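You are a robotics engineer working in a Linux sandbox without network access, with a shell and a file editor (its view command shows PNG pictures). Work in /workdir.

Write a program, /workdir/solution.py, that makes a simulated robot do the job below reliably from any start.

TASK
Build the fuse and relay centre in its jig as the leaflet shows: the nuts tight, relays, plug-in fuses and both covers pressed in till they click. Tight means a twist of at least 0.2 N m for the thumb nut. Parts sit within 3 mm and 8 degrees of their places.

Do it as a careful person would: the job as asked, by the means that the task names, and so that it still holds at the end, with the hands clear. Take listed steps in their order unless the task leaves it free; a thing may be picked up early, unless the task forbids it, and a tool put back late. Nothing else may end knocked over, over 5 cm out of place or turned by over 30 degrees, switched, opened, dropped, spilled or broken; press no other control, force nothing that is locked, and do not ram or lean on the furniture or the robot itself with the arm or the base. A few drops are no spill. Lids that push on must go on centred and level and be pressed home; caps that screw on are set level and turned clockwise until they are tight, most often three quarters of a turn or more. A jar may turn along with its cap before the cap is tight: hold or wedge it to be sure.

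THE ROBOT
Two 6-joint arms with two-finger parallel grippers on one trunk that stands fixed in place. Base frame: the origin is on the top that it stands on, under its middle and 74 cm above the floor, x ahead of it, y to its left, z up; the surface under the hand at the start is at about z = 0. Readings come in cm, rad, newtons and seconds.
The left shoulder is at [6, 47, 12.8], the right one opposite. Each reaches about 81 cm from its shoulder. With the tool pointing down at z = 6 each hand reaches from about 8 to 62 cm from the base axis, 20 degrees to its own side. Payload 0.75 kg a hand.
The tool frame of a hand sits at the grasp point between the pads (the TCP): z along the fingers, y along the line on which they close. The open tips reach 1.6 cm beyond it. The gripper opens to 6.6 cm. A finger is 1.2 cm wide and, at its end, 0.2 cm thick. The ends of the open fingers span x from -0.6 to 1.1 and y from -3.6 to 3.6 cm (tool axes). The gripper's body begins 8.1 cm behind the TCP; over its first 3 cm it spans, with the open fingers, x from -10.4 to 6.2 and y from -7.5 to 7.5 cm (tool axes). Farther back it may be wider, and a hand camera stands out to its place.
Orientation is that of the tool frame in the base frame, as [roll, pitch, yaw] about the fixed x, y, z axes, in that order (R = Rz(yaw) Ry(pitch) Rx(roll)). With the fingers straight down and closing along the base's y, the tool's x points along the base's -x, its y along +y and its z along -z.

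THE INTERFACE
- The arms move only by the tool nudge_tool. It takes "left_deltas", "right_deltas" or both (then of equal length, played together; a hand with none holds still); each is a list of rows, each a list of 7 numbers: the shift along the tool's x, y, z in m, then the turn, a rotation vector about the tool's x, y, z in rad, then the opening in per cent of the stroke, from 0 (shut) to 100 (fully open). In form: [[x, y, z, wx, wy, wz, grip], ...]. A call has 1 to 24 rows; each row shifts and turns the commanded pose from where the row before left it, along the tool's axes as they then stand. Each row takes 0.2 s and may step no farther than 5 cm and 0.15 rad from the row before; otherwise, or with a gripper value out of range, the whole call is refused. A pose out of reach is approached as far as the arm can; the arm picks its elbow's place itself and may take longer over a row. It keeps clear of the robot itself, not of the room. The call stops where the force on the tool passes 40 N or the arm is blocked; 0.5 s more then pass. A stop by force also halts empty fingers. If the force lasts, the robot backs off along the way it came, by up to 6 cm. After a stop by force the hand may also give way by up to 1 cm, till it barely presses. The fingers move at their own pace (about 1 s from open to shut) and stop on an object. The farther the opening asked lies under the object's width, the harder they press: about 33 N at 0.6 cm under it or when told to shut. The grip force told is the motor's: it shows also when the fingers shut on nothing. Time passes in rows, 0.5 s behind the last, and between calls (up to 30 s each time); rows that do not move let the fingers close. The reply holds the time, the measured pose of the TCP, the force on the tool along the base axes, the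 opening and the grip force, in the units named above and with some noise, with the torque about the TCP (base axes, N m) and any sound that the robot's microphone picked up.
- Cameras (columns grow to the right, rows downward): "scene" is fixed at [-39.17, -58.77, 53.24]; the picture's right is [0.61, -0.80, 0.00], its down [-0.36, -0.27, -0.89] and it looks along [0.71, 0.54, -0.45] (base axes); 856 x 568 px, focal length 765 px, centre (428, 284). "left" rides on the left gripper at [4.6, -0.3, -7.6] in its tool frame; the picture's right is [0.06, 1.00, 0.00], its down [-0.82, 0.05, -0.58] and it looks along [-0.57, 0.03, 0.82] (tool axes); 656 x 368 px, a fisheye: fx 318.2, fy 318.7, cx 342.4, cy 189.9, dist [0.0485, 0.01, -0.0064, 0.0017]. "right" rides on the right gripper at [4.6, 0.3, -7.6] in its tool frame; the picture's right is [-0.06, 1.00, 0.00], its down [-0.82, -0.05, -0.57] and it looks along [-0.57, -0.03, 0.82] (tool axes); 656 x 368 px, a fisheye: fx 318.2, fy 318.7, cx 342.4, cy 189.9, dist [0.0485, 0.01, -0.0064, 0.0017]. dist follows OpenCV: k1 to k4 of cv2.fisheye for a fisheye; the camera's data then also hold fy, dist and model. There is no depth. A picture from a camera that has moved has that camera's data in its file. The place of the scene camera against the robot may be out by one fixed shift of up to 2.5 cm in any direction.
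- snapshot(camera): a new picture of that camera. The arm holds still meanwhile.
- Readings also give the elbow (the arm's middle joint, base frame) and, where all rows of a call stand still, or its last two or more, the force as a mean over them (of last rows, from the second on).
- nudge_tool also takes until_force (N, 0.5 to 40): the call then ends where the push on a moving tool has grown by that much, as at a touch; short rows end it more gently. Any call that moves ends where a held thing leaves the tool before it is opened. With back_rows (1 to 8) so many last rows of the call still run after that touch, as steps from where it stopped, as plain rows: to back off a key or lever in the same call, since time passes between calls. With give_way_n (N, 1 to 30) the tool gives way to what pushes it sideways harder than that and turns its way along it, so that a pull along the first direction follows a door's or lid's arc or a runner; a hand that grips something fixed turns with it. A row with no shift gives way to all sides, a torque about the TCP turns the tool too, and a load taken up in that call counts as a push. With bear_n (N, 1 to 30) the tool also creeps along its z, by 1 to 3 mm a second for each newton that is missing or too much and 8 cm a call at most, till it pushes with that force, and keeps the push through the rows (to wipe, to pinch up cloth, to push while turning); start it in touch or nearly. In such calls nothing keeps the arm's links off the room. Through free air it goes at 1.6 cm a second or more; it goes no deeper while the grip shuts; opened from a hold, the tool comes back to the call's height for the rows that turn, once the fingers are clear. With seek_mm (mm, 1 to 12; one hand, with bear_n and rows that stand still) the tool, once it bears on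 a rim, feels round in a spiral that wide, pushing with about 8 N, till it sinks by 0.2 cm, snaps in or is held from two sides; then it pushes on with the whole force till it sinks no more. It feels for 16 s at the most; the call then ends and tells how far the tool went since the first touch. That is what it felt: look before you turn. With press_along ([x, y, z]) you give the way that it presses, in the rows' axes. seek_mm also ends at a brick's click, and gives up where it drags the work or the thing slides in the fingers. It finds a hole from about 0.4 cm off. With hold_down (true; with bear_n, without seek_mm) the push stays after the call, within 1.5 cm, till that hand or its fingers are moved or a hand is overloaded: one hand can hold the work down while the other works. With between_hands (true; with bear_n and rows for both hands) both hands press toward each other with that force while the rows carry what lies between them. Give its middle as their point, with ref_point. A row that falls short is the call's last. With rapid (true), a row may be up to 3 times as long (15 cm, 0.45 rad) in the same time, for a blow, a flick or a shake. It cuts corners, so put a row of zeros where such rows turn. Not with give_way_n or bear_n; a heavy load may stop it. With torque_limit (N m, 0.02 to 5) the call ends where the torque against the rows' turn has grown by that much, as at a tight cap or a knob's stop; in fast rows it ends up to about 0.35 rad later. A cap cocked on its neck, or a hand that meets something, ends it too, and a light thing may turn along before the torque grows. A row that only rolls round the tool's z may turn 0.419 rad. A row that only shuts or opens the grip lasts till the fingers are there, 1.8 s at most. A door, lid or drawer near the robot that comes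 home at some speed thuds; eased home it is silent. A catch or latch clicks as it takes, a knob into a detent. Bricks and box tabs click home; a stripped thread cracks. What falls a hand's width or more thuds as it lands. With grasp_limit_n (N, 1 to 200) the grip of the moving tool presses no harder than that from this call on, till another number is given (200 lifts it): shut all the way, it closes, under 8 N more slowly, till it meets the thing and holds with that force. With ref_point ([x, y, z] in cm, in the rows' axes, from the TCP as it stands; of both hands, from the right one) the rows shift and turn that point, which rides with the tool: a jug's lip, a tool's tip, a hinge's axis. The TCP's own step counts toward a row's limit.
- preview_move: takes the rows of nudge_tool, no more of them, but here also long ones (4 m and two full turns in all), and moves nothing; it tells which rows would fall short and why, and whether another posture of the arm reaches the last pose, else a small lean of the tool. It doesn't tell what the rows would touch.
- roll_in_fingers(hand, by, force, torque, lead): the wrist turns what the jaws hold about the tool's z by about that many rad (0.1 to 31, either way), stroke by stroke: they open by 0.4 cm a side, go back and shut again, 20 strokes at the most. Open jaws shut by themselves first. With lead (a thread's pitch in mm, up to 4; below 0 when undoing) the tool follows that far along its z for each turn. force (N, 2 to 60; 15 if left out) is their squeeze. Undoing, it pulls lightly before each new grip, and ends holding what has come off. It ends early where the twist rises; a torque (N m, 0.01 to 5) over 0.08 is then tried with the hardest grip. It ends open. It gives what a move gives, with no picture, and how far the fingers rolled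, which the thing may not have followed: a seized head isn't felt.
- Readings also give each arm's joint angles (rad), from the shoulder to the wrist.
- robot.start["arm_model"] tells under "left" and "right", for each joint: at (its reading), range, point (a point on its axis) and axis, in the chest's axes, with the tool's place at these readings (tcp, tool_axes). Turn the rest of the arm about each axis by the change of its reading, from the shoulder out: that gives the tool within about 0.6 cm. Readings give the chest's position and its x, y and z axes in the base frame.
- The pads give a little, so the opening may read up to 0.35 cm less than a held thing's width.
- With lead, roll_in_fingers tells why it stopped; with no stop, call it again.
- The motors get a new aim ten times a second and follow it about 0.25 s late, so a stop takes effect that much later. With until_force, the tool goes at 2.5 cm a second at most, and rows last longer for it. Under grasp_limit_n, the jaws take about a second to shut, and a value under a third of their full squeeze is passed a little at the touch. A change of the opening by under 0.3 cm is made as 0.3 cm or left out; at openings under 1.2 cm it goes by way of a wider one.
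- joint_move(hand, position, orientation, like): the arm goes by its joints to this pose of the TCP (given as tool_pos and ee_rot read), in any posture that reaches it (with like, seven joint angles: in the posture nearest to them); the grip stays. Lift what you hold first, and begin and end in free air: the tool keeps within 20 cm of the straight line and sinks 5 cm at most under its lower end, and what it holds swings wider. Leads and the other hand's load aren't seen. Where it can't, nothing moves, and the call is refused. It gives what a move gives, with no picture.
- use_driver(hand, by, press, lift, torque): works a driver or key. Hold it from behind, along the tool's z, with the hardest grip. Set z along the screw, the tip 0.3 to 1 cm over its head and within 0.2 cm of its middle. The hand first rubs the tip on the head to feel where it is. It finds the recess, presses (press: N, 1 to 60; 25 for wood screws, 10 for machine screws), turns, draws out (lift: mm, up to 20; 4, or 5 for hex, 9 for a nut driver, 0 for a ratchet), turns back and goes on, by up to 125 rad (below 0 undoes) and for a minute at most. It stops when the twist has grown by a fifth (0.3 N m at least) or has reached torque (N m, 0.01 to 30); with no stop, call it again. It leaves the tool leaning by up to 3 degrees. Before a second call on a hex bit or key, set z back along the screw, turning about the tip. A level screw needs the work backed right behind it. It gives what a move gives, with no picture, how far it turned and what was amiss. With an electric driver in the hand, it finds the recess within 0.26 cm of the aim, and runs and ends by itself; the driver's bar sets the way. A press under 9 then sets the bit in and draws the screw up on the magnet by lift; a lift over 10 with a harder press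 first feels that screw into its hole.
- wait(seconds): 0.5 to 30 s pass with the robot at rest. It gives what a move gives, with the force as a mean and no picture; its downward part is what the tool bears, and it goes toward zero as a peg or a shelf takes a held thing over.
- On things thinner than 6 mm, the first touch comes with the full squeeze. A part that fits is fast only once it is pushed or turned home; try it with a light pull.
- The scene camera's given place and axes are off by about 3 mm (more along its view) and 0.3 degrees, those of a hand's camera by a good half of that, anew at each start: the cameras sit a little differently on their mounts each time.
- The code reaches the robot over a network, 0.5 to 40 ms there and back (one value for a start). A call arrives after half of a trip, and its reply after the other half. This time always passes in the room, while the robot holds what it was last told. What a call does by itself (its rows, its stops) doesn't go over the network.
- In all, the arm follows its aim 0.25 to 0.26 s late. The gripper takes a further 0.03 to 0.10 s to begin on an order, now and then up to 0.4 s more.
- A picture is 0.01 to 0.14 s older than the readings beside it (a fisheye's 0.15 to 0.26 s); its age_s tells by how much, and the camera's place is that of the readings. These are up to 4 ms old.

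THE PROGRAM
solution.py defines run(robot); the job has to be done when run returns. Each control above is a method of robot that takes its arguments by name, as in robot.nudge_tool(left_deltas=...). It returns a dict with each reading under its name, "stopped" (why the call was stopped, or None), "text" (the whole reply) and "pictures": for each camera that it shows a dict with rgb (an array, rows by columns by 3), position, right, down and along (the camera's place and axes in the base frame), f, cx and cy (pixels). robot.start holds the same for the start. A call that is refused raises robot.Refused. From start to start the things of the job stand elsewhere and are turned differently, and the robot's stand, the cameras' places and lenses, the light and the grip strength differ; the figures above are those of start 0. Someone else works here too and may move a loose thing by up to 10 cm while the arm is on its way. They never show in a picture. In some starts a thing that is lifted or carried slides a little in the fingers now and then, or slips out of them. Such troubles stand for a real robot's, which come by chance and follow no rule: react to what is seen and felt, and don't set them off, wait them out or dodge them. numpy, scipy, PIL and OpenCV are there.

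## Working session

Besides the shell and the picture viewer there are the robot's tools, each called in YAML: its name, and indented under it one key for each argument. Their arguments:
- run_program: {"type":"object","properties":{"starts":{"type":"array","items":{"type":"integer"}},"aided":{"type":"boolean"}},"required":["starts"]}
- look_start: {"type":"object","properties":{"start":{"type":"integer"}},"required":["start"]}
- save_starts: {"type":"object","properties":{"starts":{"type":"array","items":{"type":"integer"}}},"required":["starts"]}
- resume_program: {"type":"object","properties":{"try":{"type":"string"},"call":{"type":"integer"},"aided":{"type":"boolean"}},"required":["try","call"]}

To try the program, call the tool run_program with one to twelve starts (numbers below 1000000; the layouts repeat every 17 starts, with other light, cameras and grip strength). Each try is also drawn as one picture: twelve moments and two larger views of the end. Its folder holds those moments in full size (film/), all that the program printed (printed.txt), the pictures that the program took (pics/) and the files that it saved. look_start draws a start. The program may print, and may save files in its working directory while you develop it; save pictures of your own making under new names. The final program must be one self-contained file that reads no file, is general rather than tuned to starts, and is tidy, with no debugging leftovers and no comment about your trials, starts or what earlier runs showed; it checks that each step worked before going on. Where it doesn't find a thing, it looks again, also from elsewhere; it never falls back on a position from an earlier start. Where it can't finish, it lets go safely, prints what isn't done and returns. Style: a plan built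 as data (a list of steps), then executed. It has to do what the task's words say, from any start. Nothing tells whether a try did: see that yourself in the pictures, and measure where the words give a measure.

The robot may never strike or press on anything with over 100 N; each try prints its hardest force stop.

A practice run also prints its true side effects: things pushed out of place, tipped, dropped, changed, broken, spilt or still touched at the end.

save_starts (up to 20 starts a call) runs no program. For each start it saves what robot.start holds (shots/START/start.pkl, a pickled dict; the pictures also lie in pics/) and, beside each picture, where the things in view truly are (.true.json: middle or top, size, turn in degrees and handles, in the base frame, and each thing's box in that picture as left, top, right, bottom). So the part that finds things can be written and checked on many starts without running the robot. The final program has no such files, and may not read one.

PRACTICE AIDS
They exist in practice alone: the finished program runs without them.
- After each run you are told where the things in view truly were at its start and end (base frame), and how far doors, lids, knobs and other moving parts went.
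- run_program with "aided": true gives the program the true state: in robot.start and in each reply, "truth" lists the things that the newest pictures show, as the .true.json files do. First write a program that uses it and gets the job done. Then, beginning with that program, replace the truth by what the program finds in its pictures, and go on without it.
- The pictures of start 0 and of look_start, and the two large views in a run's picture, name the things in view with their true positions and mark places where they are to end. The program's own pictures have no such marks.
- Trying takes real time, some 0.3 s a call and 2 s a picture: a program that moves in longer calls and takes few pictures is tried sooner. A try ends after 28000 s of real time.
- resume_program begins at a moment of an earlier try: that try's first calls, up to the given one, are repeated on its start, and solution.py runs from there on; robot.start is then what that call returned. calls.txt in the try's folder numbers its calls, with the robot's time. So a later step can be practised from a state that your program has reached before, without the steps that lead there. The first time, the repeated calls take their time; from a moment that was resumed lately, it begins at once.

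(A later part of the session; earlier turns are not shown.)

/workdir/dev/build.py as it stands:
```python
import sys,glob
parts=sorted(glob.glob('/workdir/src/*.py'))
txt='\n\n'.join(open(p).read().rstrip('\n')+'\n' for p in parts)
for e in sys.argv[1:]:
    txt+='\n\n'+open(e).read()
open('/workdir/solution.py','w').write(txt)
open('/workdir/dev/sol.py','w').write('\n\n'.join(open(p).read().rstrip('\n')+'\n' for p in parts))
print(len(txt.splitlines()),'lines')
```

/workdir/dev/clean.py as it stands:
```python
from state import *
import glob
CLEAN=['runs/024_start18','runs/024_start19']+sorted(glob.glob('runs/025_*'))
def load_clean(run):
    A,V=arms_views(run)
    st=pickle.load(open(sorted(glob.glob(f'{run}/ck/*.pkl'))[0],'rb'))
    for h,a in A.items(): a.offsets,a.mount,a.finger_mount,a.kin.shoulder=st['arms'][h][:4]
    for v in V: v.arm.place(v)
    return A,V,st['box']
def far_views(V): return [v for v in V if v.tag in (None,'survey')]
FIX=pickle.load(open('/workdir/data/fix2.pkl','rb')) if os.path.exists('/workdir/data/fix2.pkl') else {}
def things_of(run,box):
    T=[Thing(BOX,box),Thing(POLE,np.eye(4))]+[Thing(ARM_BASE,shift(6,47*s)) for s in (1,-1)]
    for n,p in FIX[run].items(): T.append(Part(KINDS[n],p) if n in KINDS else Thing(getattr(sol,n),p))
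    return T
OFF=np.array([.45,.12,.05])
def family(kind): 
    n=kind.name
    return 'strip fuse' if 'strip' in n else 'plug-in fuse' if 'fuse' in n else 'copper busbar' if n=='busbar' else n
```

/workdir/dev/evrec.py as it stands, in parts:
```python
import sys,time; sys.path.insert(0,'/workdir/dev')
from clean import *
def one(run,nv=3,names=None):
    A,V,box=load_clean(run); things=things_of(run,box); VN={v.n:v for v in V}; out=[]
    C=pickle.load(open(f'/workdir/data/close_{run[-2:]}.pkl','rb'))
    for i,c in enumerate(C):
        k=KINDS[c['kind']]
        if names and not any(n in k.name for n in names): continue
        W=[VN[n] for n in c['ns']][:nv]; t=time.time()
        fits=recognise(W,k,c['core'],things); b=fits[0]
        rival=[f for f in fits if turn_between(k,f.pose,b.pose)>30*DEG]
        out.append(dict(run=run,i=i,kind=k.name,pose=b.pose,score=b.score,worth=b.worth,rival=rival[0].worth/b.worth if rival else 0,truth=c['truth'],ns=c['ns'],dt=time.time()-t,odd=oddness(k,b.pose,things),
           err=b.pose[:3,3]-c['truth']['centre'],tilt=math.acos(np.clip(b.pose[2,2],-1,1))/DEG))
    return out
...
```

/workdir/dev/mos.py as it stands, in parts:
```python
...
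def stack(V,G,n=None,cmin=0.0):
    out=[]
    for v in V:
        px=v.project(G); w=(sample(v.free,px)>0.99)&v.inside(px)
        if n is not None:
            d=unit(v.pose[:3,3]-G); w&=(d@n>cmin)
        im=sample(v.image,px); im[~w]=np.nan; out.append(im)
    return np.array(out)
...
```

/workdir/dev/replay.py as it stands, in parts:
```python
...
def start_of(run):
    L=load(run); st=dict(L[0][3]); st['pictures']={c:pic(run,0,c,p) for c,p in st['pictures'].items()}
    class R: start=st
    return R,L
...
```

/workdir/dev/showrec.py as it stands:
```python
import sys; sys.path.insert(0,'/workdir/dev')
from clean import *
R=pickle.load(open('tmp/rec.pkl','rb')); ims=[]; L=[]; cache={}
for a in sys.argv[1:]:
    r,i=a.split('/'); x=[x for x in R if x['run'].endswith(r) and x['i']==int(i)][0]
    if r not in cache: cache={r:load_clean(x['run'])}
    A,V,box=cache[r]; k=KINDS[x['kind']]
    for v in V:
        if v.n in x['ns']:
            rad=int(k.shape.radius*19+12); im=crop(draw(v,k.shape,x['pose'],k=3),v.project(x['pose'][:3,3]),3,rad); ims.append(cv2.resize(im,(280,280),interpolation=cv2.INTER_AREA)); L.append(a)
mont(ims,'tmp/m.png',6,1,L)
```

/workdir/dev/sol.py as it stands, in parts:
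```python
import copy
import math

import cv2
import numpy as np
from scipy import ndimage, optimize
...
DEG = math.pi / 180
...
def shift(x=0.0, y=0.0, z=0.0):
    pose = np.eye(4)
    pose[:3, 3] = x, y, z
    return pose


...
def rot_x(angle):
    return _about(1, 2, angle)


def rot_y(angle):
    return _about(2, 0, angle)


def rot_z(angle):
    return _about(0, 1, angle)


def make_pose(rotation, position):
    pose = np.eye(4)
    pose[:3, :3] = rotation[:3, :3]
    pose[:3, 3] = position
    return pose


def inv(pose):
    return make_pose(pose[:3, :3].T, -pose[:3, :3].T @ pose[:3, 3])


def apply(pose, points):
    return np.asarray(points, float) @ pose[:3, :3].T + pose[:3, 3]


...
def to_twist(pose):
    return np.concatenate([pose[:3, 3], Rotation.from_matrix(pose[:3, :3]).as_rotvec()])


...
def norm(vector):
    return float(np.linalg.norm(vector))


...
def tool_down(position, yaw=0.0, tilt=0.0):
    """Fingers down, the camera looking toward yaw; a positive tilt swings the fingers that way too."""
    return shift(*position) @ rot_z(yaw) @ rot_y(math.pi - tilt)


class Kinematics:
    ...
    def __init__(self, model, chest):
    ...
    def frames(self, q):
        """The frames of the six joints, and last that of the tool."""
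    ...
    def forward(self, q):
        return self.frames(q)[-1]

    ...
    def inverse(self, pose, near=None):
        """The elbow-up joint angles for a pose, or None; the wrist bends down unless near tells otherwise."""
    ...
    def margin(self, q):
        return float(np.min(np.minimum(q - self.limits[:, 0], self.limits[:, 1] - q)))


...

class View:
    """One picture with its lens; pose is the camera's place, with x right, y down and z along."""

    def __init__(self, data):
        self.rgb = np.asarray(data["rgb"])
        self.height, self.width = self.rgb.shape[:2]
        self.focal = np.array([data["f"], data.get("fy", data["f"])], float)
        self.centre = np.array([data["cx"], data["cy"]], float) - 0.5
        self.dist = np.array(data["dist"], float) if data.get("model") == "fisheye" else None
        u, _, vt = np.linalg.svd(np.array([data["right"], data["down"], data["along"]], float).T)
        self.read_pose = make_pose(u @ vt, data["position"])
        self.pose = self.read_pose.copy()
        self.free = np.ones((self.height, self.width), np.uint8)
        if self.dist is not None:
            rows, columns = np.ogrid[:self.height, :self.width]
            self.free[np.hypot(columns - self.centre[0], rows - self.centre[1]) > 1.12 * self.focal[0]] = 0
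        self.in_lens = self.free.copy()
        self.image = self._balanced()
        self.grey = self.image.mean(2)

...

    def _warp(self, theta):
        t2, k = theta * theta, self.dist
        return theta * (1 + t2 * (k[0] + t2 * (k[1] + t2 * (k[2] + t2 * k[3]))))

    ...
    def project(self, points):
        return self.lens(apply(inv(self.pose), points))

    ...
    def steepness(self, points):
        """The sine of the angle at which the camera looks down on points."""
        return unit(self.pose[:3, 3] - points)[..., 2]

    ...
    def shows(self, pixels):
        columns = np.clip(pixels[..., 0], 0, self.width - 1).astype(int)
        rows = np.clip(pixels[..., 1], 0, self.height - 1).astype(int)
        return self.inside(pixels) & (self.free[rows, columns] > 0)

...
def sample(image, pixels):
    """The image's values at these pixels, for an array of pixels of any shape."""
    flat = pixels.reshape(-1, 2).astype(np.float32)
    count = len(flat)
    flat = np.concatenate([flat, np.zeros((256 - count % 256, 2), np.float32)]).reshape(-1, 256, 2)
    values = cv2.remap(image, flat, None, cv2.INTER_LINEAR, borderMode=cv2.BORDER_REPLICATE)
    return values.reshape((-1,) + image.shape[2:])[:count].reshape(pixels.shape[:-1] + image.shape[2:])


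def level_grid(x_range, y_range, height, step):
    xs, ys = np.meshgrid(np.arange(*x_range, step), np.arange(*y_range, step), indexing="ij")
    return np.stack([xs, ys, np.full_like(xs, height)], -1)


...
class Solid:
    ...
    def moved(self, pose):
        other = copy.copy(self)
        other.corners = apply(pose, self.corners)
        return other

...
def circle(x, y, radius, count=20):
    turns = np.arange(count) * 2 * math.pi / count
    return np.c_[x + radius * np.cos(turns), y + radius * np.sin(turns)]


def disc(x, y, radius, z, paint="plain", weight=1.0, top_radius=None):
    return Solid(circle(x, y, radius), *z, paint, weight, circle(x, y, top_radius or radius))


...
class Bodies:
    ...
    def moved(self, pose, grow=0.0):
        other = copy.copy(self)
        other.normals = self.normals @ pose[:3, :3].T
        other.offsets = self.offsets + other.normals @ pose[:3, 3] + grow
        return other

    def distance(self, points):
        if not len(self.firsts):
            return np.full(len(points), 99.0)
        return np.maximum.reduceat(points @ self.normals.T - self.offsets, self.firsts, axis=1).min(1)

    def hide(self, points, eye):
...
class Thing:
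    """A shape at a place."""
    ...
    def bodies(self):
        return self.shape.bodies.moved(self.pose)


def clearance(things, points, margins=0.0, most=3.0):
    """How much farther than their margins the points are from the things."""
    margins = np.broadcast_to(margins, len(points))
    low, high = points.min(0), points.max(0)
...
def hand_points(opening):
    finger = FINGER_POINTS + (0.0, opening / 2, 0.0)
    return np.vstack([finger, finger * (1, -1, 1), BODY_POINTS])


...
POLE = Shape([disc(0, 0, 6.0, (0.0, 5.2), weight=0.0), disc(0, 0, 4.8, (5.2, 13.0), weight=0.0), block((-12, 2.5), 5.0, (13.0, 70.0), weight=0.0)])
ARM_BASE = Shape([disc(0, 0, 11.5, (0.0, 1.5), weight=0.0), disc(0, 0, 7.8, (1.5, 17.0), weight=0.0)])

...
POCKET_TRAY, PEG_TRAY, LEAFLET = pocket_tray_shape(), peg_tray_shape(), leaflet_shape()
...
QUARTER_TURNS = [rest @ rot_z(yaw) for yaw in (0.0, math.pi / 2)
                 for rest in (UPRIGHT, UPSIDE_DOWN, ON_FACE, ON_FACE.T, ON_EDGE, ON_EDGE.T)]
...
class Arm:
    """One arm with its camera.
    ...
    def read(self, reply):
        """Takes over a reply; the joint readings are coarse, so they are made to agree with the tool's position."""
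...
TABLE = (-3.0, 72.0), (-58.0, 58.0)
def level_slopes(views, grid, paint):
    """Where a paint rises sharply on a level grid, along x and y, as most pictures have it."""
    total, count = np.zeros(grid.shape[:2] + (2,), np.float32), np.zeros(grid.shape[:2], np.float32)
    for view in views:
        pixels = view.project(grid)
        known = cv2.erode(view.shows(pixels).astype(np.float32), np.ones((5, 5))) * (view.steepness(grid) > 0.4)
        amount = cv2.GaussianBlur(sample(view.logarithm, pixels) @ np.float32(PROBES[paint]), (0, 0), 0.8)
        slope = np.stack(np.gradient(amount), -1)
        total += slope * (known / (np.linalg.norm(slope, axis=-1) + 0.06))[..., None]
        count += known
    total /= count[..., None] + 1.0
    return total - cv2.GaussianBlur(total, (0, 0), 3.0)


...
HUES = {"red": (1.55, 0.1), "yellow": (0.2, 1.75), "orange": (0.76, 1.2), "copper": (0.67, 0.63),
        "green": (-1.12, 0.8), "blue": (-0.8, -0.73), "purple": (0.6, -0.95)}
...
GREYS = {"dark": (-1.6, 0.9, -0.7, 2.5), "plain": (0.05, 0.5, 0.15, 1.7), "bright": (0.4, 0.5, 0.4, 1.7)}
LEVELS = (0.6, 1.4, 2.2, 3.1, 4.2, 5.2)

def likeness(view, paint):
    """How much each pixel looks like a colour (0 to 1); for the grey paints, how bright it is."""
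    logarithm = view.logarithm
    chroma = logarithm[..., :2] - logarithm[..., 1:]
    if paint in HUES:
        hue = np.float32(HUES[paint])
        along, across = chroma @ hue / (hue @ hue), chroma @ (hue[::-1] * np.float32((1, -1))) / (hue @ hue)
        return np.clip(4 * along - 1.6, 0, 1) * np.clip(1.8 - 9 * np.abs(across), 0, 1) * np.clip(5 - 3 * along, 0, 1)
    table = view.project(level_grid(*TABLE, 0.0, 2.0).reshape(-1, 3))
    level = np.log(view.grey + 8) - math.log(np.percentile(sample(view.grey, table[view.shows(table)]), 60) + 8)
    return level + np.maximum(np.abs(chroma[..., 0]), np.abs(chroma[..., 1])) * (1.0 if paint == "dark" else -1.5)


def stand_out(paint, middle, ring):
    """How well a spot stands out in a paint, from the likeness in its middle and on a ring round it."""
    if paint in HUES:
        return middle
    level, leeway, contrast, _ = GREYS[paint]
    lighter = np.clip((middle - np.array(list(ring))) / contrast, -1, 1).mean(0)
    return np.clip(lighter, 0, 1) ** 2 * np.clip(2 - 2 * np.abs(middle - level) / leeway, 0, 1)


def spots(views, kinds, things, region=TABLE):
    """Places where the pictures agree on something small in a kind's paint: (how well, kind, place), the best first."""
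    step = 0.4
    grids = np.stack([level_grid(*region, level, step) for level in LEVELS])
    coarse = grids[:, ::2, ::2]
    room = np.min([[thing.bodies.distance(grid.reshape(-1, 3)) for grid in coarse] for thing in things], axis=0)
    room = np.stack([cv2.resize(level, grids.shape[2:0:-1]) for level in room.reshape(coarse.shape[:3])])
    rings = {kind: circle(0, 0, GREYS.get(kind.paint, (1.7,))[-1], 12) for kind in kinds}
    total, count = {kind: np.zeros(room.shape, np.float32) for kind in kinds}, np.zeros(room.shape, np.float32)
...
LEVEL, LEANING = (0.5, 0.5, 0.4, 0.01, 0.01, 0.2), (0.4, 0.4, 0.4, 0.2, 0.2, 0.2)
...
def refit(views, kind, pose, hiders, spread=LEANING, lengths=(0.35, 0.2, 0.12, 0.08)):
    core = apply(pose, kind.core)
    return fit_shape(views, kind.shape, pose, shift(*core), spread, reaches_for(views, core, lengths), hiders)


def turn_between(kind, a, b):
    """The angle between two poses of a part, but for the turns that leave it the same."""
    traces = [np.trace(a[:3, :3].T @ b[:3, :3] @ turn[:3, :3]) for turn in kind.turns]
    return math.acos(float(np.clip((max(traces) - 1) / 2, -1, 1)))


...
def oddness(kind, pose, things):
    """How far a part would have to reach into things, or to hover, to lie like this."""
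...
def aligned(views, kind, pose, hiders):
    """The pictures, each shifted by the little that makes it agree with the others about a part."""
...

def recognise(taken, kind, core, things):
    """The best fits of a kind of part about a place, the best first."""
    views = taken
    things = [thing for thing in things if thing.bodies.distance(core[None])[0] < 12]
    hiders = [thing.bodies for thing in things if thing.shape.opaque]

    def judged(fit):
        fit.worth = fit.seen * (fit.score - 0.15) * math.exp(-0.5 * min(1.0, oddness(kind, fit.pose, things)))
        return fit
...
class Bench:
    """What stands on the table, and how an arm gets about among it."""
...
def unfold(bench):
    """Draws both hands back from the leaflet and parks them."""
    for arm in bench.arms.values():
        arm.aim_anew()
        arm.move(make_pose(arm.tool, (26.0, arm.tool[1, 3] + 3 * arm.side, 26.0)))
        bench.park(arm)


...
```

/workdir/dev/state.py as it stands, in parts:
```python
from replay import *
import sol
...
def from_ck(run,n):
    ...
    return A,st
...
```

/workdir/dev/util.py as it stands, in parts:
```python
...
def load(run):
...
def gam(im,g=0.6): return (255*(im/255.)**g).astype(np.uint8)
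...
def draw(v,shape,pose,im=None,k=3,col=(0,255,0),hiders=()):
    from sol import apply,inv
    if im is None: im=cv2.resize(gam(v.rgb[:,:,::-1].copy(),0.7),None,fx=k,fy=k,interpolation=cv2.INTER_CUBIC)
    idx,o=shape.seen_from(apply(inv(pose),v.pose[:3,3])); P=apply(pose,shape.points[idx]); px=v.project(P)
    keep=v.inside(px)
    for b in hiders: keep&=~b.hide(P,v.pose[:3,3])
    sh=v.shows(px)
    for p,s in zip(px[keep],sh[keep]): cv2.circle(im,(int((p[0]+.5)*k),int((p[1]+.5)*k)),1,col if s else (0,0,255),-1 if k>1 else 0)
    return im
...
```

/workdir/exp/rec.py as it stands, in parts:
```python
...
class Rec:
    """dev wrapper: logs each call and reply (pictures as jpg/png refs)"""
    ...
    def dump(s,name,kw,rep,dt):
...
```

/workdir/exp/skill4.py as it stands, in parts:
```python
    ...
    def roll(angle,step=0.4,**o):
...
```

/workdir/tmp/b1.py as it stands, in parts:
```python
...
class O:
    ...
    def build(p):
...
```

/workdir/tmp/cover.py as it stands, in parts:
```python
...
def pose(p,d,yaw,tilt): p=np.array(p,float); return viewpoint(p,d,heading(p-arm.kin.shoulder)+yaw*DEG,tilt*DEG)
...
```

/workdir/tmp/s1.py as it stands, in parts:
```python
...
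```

```bash
cd /workdir; export OMP_NUM_THREADS=1 OPENBLAS_NUM_THREADS=1
cat > exp/prev.py <<'EOF'
def run(robot):
    robot=Rec(robot,False); b=Bench(robot); b.fixtures.append(Thing(LEAFLET,shift(57,0))); unfold(b); out=[]
    rng=np.random.default_rng(1)
    for arm in b.arms.values():
        q0=arm.aim; n=0
        while n<170:
            r=rng.uniform(9,27); a=rng.uniform(-1.9,0.7)*arm.side
            T=tool_down((6+r*math.cos(a),47*arm.side+r*math.sin(a),rng.uniform(2,16)),rng.uniform(-3.14,3.14),rng.uniform(-45,45)*DEG)
            q=arm.kin.inverse(T)
            if q is None or arm.kin.margin(q)<.05 or abs(q[3])>1.5 or q[4]<.3: continue
            n+=1; mid=q.copy(); mid[1:3]=(0.0,1.5); mid[4]=min(q[4],1.5)
            Q=np.vstack([np.linspace(q0,mid,10)[1:],np.linspace(mid,q,16)[1:]]); P=[arm.kin.forward(x) for x in [q0,*Q]]
            rows=[[*(s[:3]/100).tolist(),*s[3:].tolist(),100] for s in [to_twist(inv(a)@c) for a,c in zip(P,P[1:])]]
            try: rep=robot.preview_move(**{arm.hand+'_deltas':rows})
            except robot.Refused as e: rep={'text':'refused '+str(e)}
            out.append((arm.hand,Q,rep['text']))
            if n<4: print(rep['text'][:420],list(rep))
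    pickle.dump(out,open('prev.pkl','wb'))
EOF
python3 dev/build.py exp/rec.py exp/dev.py exp/prev.py
```

```text
1685 lines
```

run_program:
  starts: [0]
  aided: true

```text
start 0: the program ran to its end; ended at 16 s after 346 calls; force stops 0; side effects: none; picture: runs/026_start0/film.png
truly, at the start (base frame, cm): copper busbar middle [37.4, 42.6, 2.0], turned -53.0 degrees; strip fuse middle [18.1, 18.9, 0.7], turned -57.0 degrees; strip fuse middle [43.0, 19.3, 0.7], turned 100.0 degrees; power relay middle [40.2, -13.2, 1.5], turned 21.0 degrees; power relay middle [17.6, -14.7, 1.3], turned -61.0 degrees; micro relay middle [20.9, -5.7, 0.8], turned -111.0 degrees; micro relay middle [9.3, -3.5, 0.8], turned 91.0 degrees; plug-in fuse middle [44.0, -12.0, 0.5], turned 33.0 degrees; plug-in fuse middle [42.6, 6.3, 0.5], turned 58.0 degrees; plug-in fuse middle [40.8, 0.0, 0.5], turned -20.0 degrees; plug-in fuse middle [15.9, -5.3, 0.5], turned -105.0 degrees; plug-in fuse middle [4.8, -21.7, 0.5], turned -119.0 degrees; plug-in fuse middle [35.1, -18.1, 0.5], turned -27.0 degrees; thumb nut middle [41.4, 31.9, 1.9], turned 162.0 degrees; thumb nut middle [33.9, 48.7, 1.1], turned -123.0 degrees; thumb nut middle [9.7, 25.7, 1.1], turned -129.0 degrees
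truly, at the end (base frame, cm): copper busbar middle [37.4, 42.6, 2.0], turned -53.0 degrees; strip fuse middle [18.1, 18.9, 0.7], turned -57.0 degrees; strip fuse middle [43.0, 19.3, 0.7], turned 100.0 degrees; power relay middle [40.2, -13.2, 1.5], turned 21.0 degrees; power relay middle [17.6, -14.7, 1.3], turned -61.0 degrees; micro relay middle [20.9, -5.7, 0.8], turned -111.0 degrees; micro relay middle [9.3, -3.5, 0.8], turned 91.0 degrees; plug-in fuse middle [44.0, -12.0, 0.5], turned 33.0 degrees; plug-in fuse middle [42.6, 6.3, 0.5], turned 58.0 degrees; plug-in fuse middle [40.8, 0.0, 0.5], turned -20.0 degrees; plug-in fuse middle [15.9, -5.3, 0.5], turned -105.0 degrees; plug-in fuse middle [4.8, -21.7, 0.5], turned -119.0 degrees; plug-in fuse middle [35.1, -18.1, 0.5], turned -27.0 degrees; thumb nut middle [41.4, 31.9, 1.9], turned 162.0 degrees; thumb nut middle [33.9, 48.7, 1.1], turned -123.0 degrees; thumb nut middle [9.7, 25.7, 1.1], turned -129.0 degrees
left hand would fall short: row 24 (row 24: the arm would meet the robot's body; short by 0.8 cm and 0.017 rad; no clear posture reaches the last pose from here; it does with the tool turned by [-0.244, 0.087, -0.07] rad about the base axes) ['stopped', 'text', 'left hand would fall short', 'truth', 'pictures']
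every row is in reach ['stopped', 'text', 'every row is in reach', 'truth', 'pictures']
every row is in reach ['stopped', 'text', 'every row is in reach', 'truth', 'pictures']
every row is in reach ['stopped', 'text', 'every row is in reach', 'truth', 'pictures']
every row is in reach ['stopped', 'text', 'every row is in reach', 'truth', 'pictures']
every row is in reach ['stopped', 'text', 'every row is in reach', 'truth', 'pictures']
```

```bash
cd /workdir; export OMP_NUM_THREADS=1 OPENBLAS_NUM_THREADS=1; cat > tmp/p1.py <<'EOF'
import sys,re; sys.path.insert(0,'/workdir/dev')
from clean import *
from collections import Counter
O=pickle.load(open('runs/026_start0/prev.pkl','rb')); R,L=start_of('runs/026_start0'); A={h:Arm(R,h) for h in('left','right')}
print(Counter(re.sub(r'[-\d.,]+','#',t)[:110] for h,Q,t in O).most_common(8))
good=[];bad=[]
for h,Q,t in O:
    m=re.search(r'rows? (\d+)',t)
    if t.startswith('every'): good+=[(h,q) for q in Q[-6:]]
    elif 'body' in t: i=int(m.group(1))-1; bad.append((h,Q[i])); good+=[(h,q) for q in Q[max(0,i-3):i]]
pickle.dump((good,bad),open('data/self.pkl','wb'))
def feats(h,q):
    K=A[h].kin; F=K.frames(q); P=apply(F[-1],hand_points(6.6)); 
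    up=apply(inv(F[1]),P); loc=P-K.shoulder*[1,1,0]
    zz=np.clip(up[:,2],0,30); dup=np.linalg.norm(up-np.c_[0*zz,0*zz,zz],axis=1)
    r=np.hypot(loc[:,0],loc[:,1]); i=np.argmin(dup); j=np.argmin(np.where(loc[:,2]<15,r,99))
    return dup.min(),up[i,2],hand_points(6.6)[i],r[j],loc[j,2],hand_points(6.6)[j]
print(len(good),len(bad))
for h,q in bad[::2]:
    f=feats(h,q); print(h[0],q.round(2),'upper %.1f at %.0f'%f[:2],f[2].round(0),'base %.1f z %.0f'%f[3:5],f[5].round(0))
G=np.array([[feats(h,q)[k] for k in(0,3)] for h,q in good]); print(np.percentile(G,[0,1,3,10],axis=0))
EOF
python3 tmp/p1.py
```

```text
[('every row is in reach', 241), ("right hand would fall short: row # (row #: the arm would meet the robot's body; short by # cm and # rad; no cl", 29), ("left hand would fall short: row # (row #: the arm would meet the robot's body; short by # cm and # rad; no cle", 23), ("right hand would fall short: row # # (row #: the arm would meet the robot's body; short by # cm and # rad; no ", 16), ("left hand would fall short: row # # (row #: the arm would meet the robot's body; short by # cm and # rad; no c", 8), ("left hand would fall short: row # # # (row #: the arm would meet the robot's body; short by # cm and # rad; no", 6), ("right hand would fall short: row # # # (row #: the arm would meet the robot's body; short by # cm and # rad; n", 4), ("left hand would fall short: row # # # (row #: the arm would meet the robot's body; short by # cm and # rad; an", 2)]
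1743 99
l [ 0.87 -0.45  2.72 -0.39  0.8  -1.68] upper 8.4 at -3 [ -4.   8. -10.] base 8.4 z 13 [ -4.   8. -10.]
l [-2.04  0.    1.5   0.37  1.16 -1.42] upper 31.6 at 31 [  4.   4. -22.] base 40.2 z 33 [-3.  4. -6.]
l [-0.8  -0.75  2.63 -0.07  1.21 -1.82] upper 6.6 at -0 [-4.  8. -8.] base 6.6 z 15 [-3.  6. -6.]
l [ 0.47 -0.56  2.69  0.19  1.04 -1.82] upper 7.0 at -3 [-1.  8. -8.] base 6.9 z 14 [-1.  8. -8.]
l [-1.83  0.    1.5   0.03  1.   -2.95] upper 30.0 at 20 [-12.   3. -14.] base 41.8 z 31 [-3.  4. -6.]
l [-0.38 -0.43  2.63 -0.36  1.07 -0.79] upper 8.7 at -3 [ 2.  8. -8.] base 8.7 z 14 [ 2.  8. -8.]
l [-0.93 -0.89  2.79  0.02  1.11  3.  ] upper 1.0 at 2 [-12.  -1. -10.] base 6.8 z 14 [-4. -1. -8.]
l [-1.47 -0.51  2.72 -0.26  0.97  2.06] upper 6.9 at -4 [-2. -8. -8.] base 6.8 z 15 [ -2.  -8. -10.]
l [-0.29 -0.61  2.68  0.01  1.03  1.32] upper 6.9 at -3 [ 2. -8. -8.] base 6.7 z 14 [ 2. -8. -8.]
l [-0.08 -0.52  2.69 -0.06  0.92  0.88] upper 9.2 at -4 [ 2. -8. -8.] base 9.1 z 14 [ 2. -8. -9.]
l [-0.95 -0.53  2.54 -0.08  1.36 -0.3 ] upper 10.2 at 1 [ 6.  1. -8.] base 10.3 z 15 [ 2.  6. -5.]
l [ 0.83 -0.42  2.63 -0.23  1.1  -0.66] upper 8.6 at -3 [ 2.  8. -8.] base 8.6 z 14 [ 2.  8. -8.]
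l [ 0.4  -0.91  2.92 -0.01  0.69  0.02] upper 5.5 at -5 [  6.   0. -10.] base 5.4 z 12 [  6.   0. -10.]
l [-1.69 -0.63  2.75 -0.02  1.    2.51] upper 5.6 at -1 [-10.  -3. -10.] base 5.3 z 15 [-10.  -3. -10.]
l [ 0.32 -0.71  2.66 -0.23  1.22 -1.4 ] upper 6.3 at -1 [-2.  8. -8.] base 6.7 z 13 [-2.  6. -5.]
l [-0.65 -0.59  2.75 -0.25  0.95 -1.44] upper 6.3 at -3 [-4.  8. -9.] base 6.1 z 14 [ -2.   8. -10.]
l [-1.1  -0.65  2.69  0.23  0.99 -1.49] upper 7.4 at -3 [ 2.  8. -8.] base 7.3 z 14 [ 2.  8. -8.]
l [-0.18 -0.62  2.62  0.21  1.18 -2.16] upper 7.5 at -0 [-4.  8. -8.] base 8.0 z 14 [-3.  6. -6.]
l [ 0.58 -0.64  2.58 -0.22  1.42  2.42] upper 6.4 at -1 [-3. -6. -5.] base 6.2 z 15 [-2. -6. -4.]
l [-0.66  0.07  2.49 -0.18  1.28 -0.16] upper 12.1 at 0 [ 6.  1. -8.] base 9.6 z 2 [1. 3. 1.]
l [ 0.35 -0.73  2.65 -0.14  1.14  1.46] upper 6.8 at -1 [ 2. -8. -8.] base 7.3 z 15 [ 3. -6. -6.]
l [ 1.34 -1.2   2.7  -0.48  1.63 -1.56] upper 5.1 at 5 [-4.  8. -8.] base 6.7 z 15 [-1.  5. -2.]
l [-1.73 -0.98  2.81  0.24  1.17  2.08] upper 4.1 at -1 [-4. -6. -8.] base 3.8 z 14 [-4. -6. -8.]
r [-0.3  -0.48  2.72  0.68  1.1   1.06] upper 7.4 at -2 [ -4.  -8. -10.] base 7.3 z 14 [ -4.  -8. -10.]
r [ 2.19  0.    1.5  -0.49  0.95 -0.91] upper 30.8 at 31 [  4.   4. -22.] base 44.0 z 32 [-3.  4. -6.]
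r [ 0.55 -0.57  2.58  0.22  1.3  -2.38] upper 7.6 at -2 [-3.  6. -5.] base 7.3 z 15 [-3.  6. -5.]
r [ 1.26 -0.64  2.66  0.19  1.21  1.07] upper 6.2 at -0 [ 2. -8. -8.] base 6.4 z 13 [ 3. -6. -5.]
r [ 1.94  0.    1.5  -0.15  0.84  1.96] upper 31.3 at 31 [ -4.  -4. -22.] base 48.3 z 37 [-3.  4. -6.]
r [-0.67 -0.6   2.87  0.76  0.83  1.38] upper 6.5 at -3 [ -4.  -8. -10.] base 6.4 z 12 [ -4.  -8. -10.]
r [ 0.69 -0.57  2.67  0.07  1.03  1.78] upper 7.0 at -3 [-4. -8. -8.] base 6.9 z 14 [-4. -8. -8.]
r [ 0.68 -0.24  2.66  0.41  0.98 -2.38] upper 8.7 at -2 [-4.  8. -9.] base 8.6 z 11 [-4.  8. -8.]
r [-0.29 -0.66  2.85  0.74  0.93 -1.94] upper 6.2 at -3 [  2.   8. -10.] base 6.2 z 13 [  2.   8. -10.]
r [ 0.65 -0.18  2.56 -0.21  1.31  2.91] upper 7.6 at 5 [-12.  -3. -10.] base 9.0 z 4 [-0. -3.  1.]
r [ 2.56 -0.89  2.68 -0.44  1.58  2.13] upper 3.5 at -0 [ 3. -6. -5.] base 2.8 z 15 [ 3. -6. -5.]
r [ 1.28 -0.41  2.9   1.27  0.41  1.31] upper 8.0 at 3 [ -4.  -4. -22.] base 5.9 z 7 [-12.  -3. -14.]
r [-0.84 -0.46  2.71  0.29  0.81 -1.34] upper 9.1 at -3 [  2.   8. -10.] base 9.0 z 14 [  2.   8. -10.]
r [ 0.81 -0.26  2.54 -0.32  1.23  2.72] upper 10.1 at -1 [-4. -8. -8.] base 10.0 z 14 [-4. -8. -8.]
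r [-0.17 -0.29  2.58 -0.01  1.26 -0.02] upper 9.1 at -1 [ 6.  0. -8.] base 8.9 z 15 [ 6.  0. -8.]
r [ 0.44 -0.96  2.77 -0.2   0.99 -2.6 ] upper 1.6 at 0 [-12.   3. -10.] base 1.0 z 14 [-12.   3. -10.]
r [ 2.51 -0.56  2.73 -0.44  1.02 -1.04] upper 7.1 at -4 [-1.  8. -8.] base 6.9 z 15 [ -1.   8. -10.]
r [ 1.11 -0.58  3.03  1.17  0.46 -1.78] upper 4.5 at 1 [  4.   4. -20.] base 3.9 z 15 [  4.   4. -19.]
r [ 1.14 -0.29  2.56 -0.45  1.39 -0.58] upper 8.6 at -1 [ 3.  6. -5.] base 8.6 z 14 [ 3.  6. -5.]
r [ 0.64 -0.7   2.78 -0.4   1.06  1.67] upper 4.9 at -2 [ 2. -8. -9.] base 4.7 z 14 [ 2. -8. -9.]
r [ 1.48 -0.41  2.56 -0.31  1.45 -0.47] upper 7.3 at -1 [ 3.  6. -5.] base 7.0 z 15 [ 3.  6. -5.]
r [ 2.24 -0.16  2.58 -0.41  1.2   2.79] upper 9.4 at -2 [-4. -8. -8.] base 9.3 z 12 [-4. -8. -8.]
r [ 1.42 -0.4   2.75 -0.73  1.15 -0.74] upper 7.1 at -2 [ -1.   8. -10.] base 7.1 z 13 [ -1.   8. -10.]
r [ 1.6  -0.44  2.51  0.14  1.53 -2.88] upper 8.5 at -4 [-1.  5. -1.] base 8.3 z 9 [-0.  3.  1.]
r [-0.82 -0.5   2.67  0.21  1.1  -2.41] upper 6.5 at -2 [-4.  8. -8.] base 6.4 z 14 [-4.  8. -8.]
r [-0.06 -0.68  2.68  0.43  1.23  1.17] upper 6.1 at -2 [-4. -8. -8.] base 5.8 z 15 [-4. -8. -8.]
r [-0.97 -0.91  2.71  0.43  1.51  1.16] upper 3.1 at -1 [-3. -6. -5.] base 2.6 z 15 [-3. -6. -6.]
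[[ 2.268  1.232]
 [ 5.633  6.066]
 [ 7.171  8.097]
 [ 9.646 10.655]]
```

```bash
cd /workdir; export OMP_NUM_THREADS=1 OPENBLAS_NUM_THREADS=1; mkdir -p old; cp -r src old/src_2230
cat > dev/build.py <<'EOF'
"""python3 dev/build.py [final | exp/a.py ...]: lines ending in '# DEV' are dropped from the final build"""
import sys,glob
parts=sorted(glob.glob('/workdir/src/*.py'))
src='\n\n'.join(open(p).read().rstrip('\n')+'\n' for p in parts)
clean=''.join(l for l in src.splitlines(True) if not l.rstrip().endswith('# DEV'))
open('/workdir/dev/sol.py','w').write(src+'\n\ndef log(*a): pass\n')
txt=clean if sys.argv[1:]==['final'] else src+''.join('\n\n'+open(e).read() for e in sys.argv[1:])
open('/workdir/solution.py','w').write(txt)
compile(txt,'solution.py','exec'); print(len(txt.splitlines()),'lines')
EOF
python3 - <<'EOF'
p='/workdir/src/20_view.py'; s=open(p).read()
a=s.index('    def __init__(self, data):'); b=s.index('    def _warp')
s=s[:a]+'''    def __init__(self, data):
        self.image = without_cast(np.asarray(data["rgb"]))
        self.grey = np.uint8(self.image.mean(2) + 0.5)
        self.height, self.width = self.grey.shape
        self.focal = np.array([data["f"], data.get("fy", data["f"])], float)
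        self.centre = np.array([data["cx"], data["cy"]], float) - 0.5
        self.dist = np.array(data["dist"], float) if data.get("model") == "fisheye" else None
        u, _, vt = np.linalg.svd(np.array([data["right"], data["down"], data["along"]], float).T)
        self.read_pose = make_pose(u @ vt, data["position"])
        self.pose = self.read_pose.copy()
        rows, columns = np.ogrid[:self.height, :self.width]
        self.free = self.in_lens = np.uint8(np.hypot(columns - self.centre[0], rows - self.centre[1]) < 1.12 * self.focal[0])

'''+s[b:]
s=s.replace('''class View:''','''def without_cast(rgb):
    """A picture without its colour cast, judged by its large, nearly grey parts."""
    pixels = rgb[::4, ::4].reshape(-1, 3).astype(np.float32) + 1
    level = pixels.mean(1)
    greyish = (np.ptp(pixels, axis=1) < 0.35 * level) & (level > 45) & (pixels.max(1) < 245)
    cast = np.median(pixels[greyish] / level[greyish, None], axis=0) if greyish.sum() > 200 else np.ones(3)
    return np.uint8(np.minimum(rgb / np.float32(cast) + 0.5, 255))


class View:''')
s=s.replace("return values.reshape((-1,)","return np.float32(values).reshape((-1,)")
open(p,'w').write(s)

p='/workdir/src/62_find.py'; s=open(p).read()
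s=s.replace("sample(view.logarithm, pixels) @","np.log(sample(view.image, pixels) + 8) @")
open(p,'w').write(s)

p='/workdir/src/63_spot.py'; s=open(p).read()
a=s.index('def likeness'); b=s.index('def stand_out')
s=s[:a]+'''def table_brightness(view):
    pixels = view.project(level_grid(*TABLE, 0.0, 2.0).reshape(-1, 3))
    return float(np.percentile(np.append(sample(view.grey, pixels[view.shows(pixels)]), 120.0), 60))


def tones(view, pixels):
    """At each pixel, the logarithms of red over green, of green over blue and of its brightness over the table's."""
    red, green, blue = np.moveaxis(np.log(sample(view.image, pixels) + 8), -1, 0)
    return red - green, green - blue, (red + green + blue) / 3 - math.log(table_brightness(view) + 8)


def likeness(paint, first, second, level):
    """How much such tones look like a colour (0 to 1); for the grey paints, how bright they are."""
    if paint in GREYS:
        return level + np.maximum(np.abs(first), np.abs(second)) * (1.0 if paint == "dark" else -1.5)
    a, b = (part / math.hypot(*HUES[paint]) ** 2 for part in HUES[paint])
    along, across = a * first + b * second, b * first - a * second
    return np.clip(4 * along - 1.6, 0, 1) * np.clip(1.8 - 9 * np.abs(across), 0, 1) * np.clip(5 - 3 * along, 0, 1)


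'''+s[b:]
a=s.index('def spots')
s=s[:a]+'''def ring_for(paint):
    return circle(0, 0, GREYS[paint][3] if paint in GREYS else 1.7, 12)


def agreement(views, paint, place, things):
    """How well a spot stands out in those pictures in which nothing hides it."""
    points = place + np.c_[np.vstack([circle(0, 0, 0.55, 6), ring_for(paint)]), np.zeros(18)]
    hiders = [thing.bodies for thing in things if thing.shape.opaque and thing.near(place, 25)]
    merits = []
    for view in views:
        pixels = view.project(points)
        if view.steepness(place) > 0.5 and view.shows(pixels[:6]).all():
            if not any(bodies.hide(points[:6], view.pose[:3, 3]).any() for bodies in hiders):
                values = likeness(paint, *tones(view, pixels))
                merits.append(stand_out(paint, values[:6].mean(), values[6:]))
    return float(sum(merits) / (len(merits) + 0.5))


def spots(views, kinds, things, region=TABLE):
    """Places where the pictures agree on something small in a kind's paint: (how well, kind, place), the best first."""
    step = 0.4
    grids = np.stack([level_grid(*region, level, step) for level in LEVELS])
    room = np.stack([cv2.resize(np.min([[thing.bodies.distance(row) for row in grid[::2, ::2]] for thing in things], axis=0),
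                                grid.shape[1::-1]) for grid in grids])
    total, count = np.zeros((len(kinds),) + room.shape, np.float32), np.zeros(room.shape, np.float32)
    for view in views:
        for level, grid in enumerate(grids):
            pixels = view.project(grid)
            weight, seen = view.shows(pixels) & (view.steepness(grid) > 0.5), tones(view, pixels)
            count[level] += weight
            for kind, own in zip(kinds, total):
                values = likeness(kind.paint, *seen)
                ring = (np.roll(values, offset, (0, 1)) for offset in np.round(ring_for(kind.paint) / step).astype(int))
                own[level] += weight * stand_out(kind.paint, cv2.GaussianBlur(values, (0, 0), 0.5 / step), ring)
    found = []
    for kind, own in zip(kinds, total):
        merit = ndimage.gaussian_filter(own / (count + 0.7), 0.5) * (room > 0.27 * np.min(kind.shape.high - kind.shape.low))
        peaks = (merit == ndimage.maximum_filter(merit, 7)) & (merit > 0.1)
        for place in grids[peaks][np.argsort(-merit[peaks])[:8]]:
            found.append((agreement(views, kind.paint, place, things), kind, place))
    return sorted(found, key=lambda spot: -spot[0])
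'''
s=s.replace('''    return float(np.percentile(np.append(sample(view.grey, pixels[view.shows(pixels)]), 120.0), 60))''','''    return float(np.percentile(np.append(sample(view.grey, pixels[view.shows(pixels)]), 120.0), 60))''')
s=s.replace('def table_brightness(view):','@functools.lru_cache(40)\ndef table_brightness(view):')
open(p,'w').write(s)

p='/workdir/src/10_geom.py'; s=open(p).read()
s=s.replace('import copy\nimport math\n','import copy\nimport functools\nimport math\nfrom collections import namedtuple\n')
open(p,'w').write(s)

p='/workdir/src/30_shapes.py'; s=open(p).read()
s=s.replace('''        return self.shape.bodies.moved(self.pose)
''','''        return self.shape.bodies.moved(self.pose)

    def near(self, point, distance):
        local = apply(inv(self.pose), point)
        return norm(local - np.clip(local, self.shape.low, self.shape.high)) < distance
''')
open(p,'w').write(s)

p='/workdir/src/65_recognise.py'; s=open(p).read()
a=s.index('def recognise')
s=s[:a]+'''def recognise(pictures, kind, core, things):
    """The best fit of a kind of part about a place; its doubt is how well another way of lying fits, from 0 to 1."""
    things = [thing for thing in things if thing.near(core, 12)]
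    hiders, views = [thing.bodies for thing in things if thing.shape.opaque], pictures

    def judged(fit):
        fit.worth = fit.seen * max(0.01, fit.score - 0.15) * math.exp(-0.5 * min(1.0, oddness(kind, fit.pose, things)))
        return fit

    def refined(poses, spread, count):
        rough = [judged(refit(views[:3], kind, pose, hiders, spread, (0.5, 0.25))) for pose in poses]
        chosen = []
        for fit in sorted(rough, key=lambda fit: -fit.worth):
            if len(chosen) < count and not any(turn_between(kind, fit.pose, other) < 15 * DEG for other in chosen):
                chosen.append(fit.pose)
        return [judged(refit(views, kind, pose, hiders)) for pose in chosen]

    def variants(pose):
        middle = shift(*apply(pose, kind.core))
        tipped = [middle @ rot_z(yaw * DEG) @ rot_x(0.4) @ rot_z(-yaw * DEG) @ inv(middle) @ pose for yaw in range(0, 360, 60)]
        turned = [pose @ shift(*kind.core) @ turn @ shift(*-kind.core) for turn in QUARTER_TURNS]
        return tipped + turned + [pose @ shift(*offset) for offset in 0.8 * np.vstack([np.eye(3), -np.eye(3)])]

    seeds = [shift(*core) @ rot_z(yaw * DEG) @ rest @ shift(*-kind.core) for rest in kind.rests
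             for yaw in np.arange(0, 360 / len(kind.turns) if abs(rest[2, 2]) > 0.99 else 360, 20)]
    fits = refined(seeds, LEVEL, 6)
    if max(fit.score for fit in fits) < 0.45:
        fits += refined([seed @ shift(*kind.core) @ tip @ shift(*-kind.core) for seed in seeds[:18]
                         for tip in (rot_y(0.45), rot_y(-0.45), rot_z(0.45), rot_z(-0.45))], LEANING, 5)
    for _ in range(3):
        best = max(fits, key=lambda fit: fit.worth)
        views = aligned(pictures, kind, best.pose, hiders)
        best = judged(refit(views, kind, best.pose, hiders, lengths=(0.12, 0.08)))
        fits = [best] + refined(variants(best.pose), LEANING, 5)
        if max(fit.worth for fit in fits) <= 1.03 * best.worth:
            break
    best = max(fits, key=lambda fit: fit.worth)
    best.doubt = max([fit.worth / (best.worth + 1e-6) for fit in fits if turn_between(kind, fit.pose, best.pose) > 30 * DEG] + [0.0])
    return best
'''
open(p,'w').write(s)

p='/workdir/src/40_things.py'; s=open(p).read()
s=s.replace("disc(0, 0, 7.8, (1.5, 17.0), weight=0.0)","disc(0, 0, 9.6, (1.5, 17.0), weight=0.0)")
open(p,'w').write(s)

p='/workdir/dev/evrec.py'; s=open(p).read()
s=s.replace("fits=recognise(W,k,c['core'],things); b=fits[0]","b=recognise(W,k,c['core'],things)").replace("        rival=[f for f in fits if turn_between(k,f.pose,b.pose)>30*DEG]\n","").replace("rival=rival[0].worth/b.worth if rival else 0","rival=b.doubt")
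open(p,'w').write(s)
p='/workdir/dev/util.py'; s=open(p).read()
s=s.replace("gam(v.rgb[:,:,::-1]","gam(v.image[:,:,::-1]")
open(p,'w').write(s)
EOF
python3 dev/build.py; (python3 tmp/s1.py 0 3 > tmp/o1.txt &  python3 tmp/s1.py 6 9 > tmp/o2.txt; wait); cat tmp/o1.txt tmp/o2.txt;  python3 dev/evrec.py 3 relay strip
```

```text
1634 lines
18 cop: 89* 30 pur: 69* 13 bri: 86* 48 33 red: 96* 95* 94* 89* 25 dar: 77* 74* 45 42 pla: 85* 83* 79 06 yel: 95* 92* 19 gre: 91* 86* 15 ora: 91* 48 blu: 92* 42  2s
19 cop: 81* 28 pur: 80* bri: 45* 39 37 red: 95* 90* 87* 86 37 dar: 73* 73* 55 49 pla: 87* 63* 59 08 yel: 92* 67* 18 gre: 97* 92* 12 ora: 91* 40 blu: 91* 51  2s
20 cop: 82* 27 pur: 70* 24 bri: 64* 38 33 red: 93 92* 90* 88* 40 dar: 76* 74* 57 56 pla: 72* 72 63* 03 yel: 94* 91* 22 gre: 96* 94* 26 ora: 96* 41 blu: 91* 52  2s
24 cop: 76* 38 pur: 79* bri: 73* 43 35 red: 93* 90* 90* 90* 41 dar: 86* 69* 66 45 pla: 73* 70* 57 10 yel: 95* 89* 22 gre: 94* 86* 22 ora: 92* 17 blu: 92* 51  2s
26 cop: 88* 29 pur: 82* bri: 65* 33 32 red: 94* 88 87* 87* 37 dar: 73* 71* 56 50 pla: 82* 80* 44 06 yel: 95* 95 19 gre: 96* 91* 19 ora: 92* 24 blu: 92* 41  2s
27 cop: 88* 45 pur: 80* bri: 65* 45 33 red: 93* 92 91* 82* 43 dar: 71* 65* 54 50 pla: 84* 82* 40 06 yel: 95* 91* 13 gre: 95* 91* ora: 93* 24 blu: 95* 42  2s
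100 A strip fuse  n= 9 bad=0 score [0.65 0.69] rival [0.49 0.63] err [0.34 0.21 0.05] tilt 1.4 dt 1.0
150 A strip fuse  n=11 bad=0 score [0.5  0.62] rival [0.6 0.7] err [0.37 0.2  0.09] tilt 1.7 dt 1.1
micro relay       n=18 bad=0 score [0.4  0.51] rival [0.5  0.63] err [0.2  0.15 0.08] tilt 1.6 dt 1.6
power relay       n=19 bad=1 score [0.52 0.63] rival [0.69 0.81] err [0.34 0.13 0.09] tilt 2.4 dt 1.6
  BAD 30 7 power relay [23.3, -38.0, 2.7] tilt 19/2 [-0.6 -0.1  0.1] score 0.48 rival 0.89 odd 0.00
```

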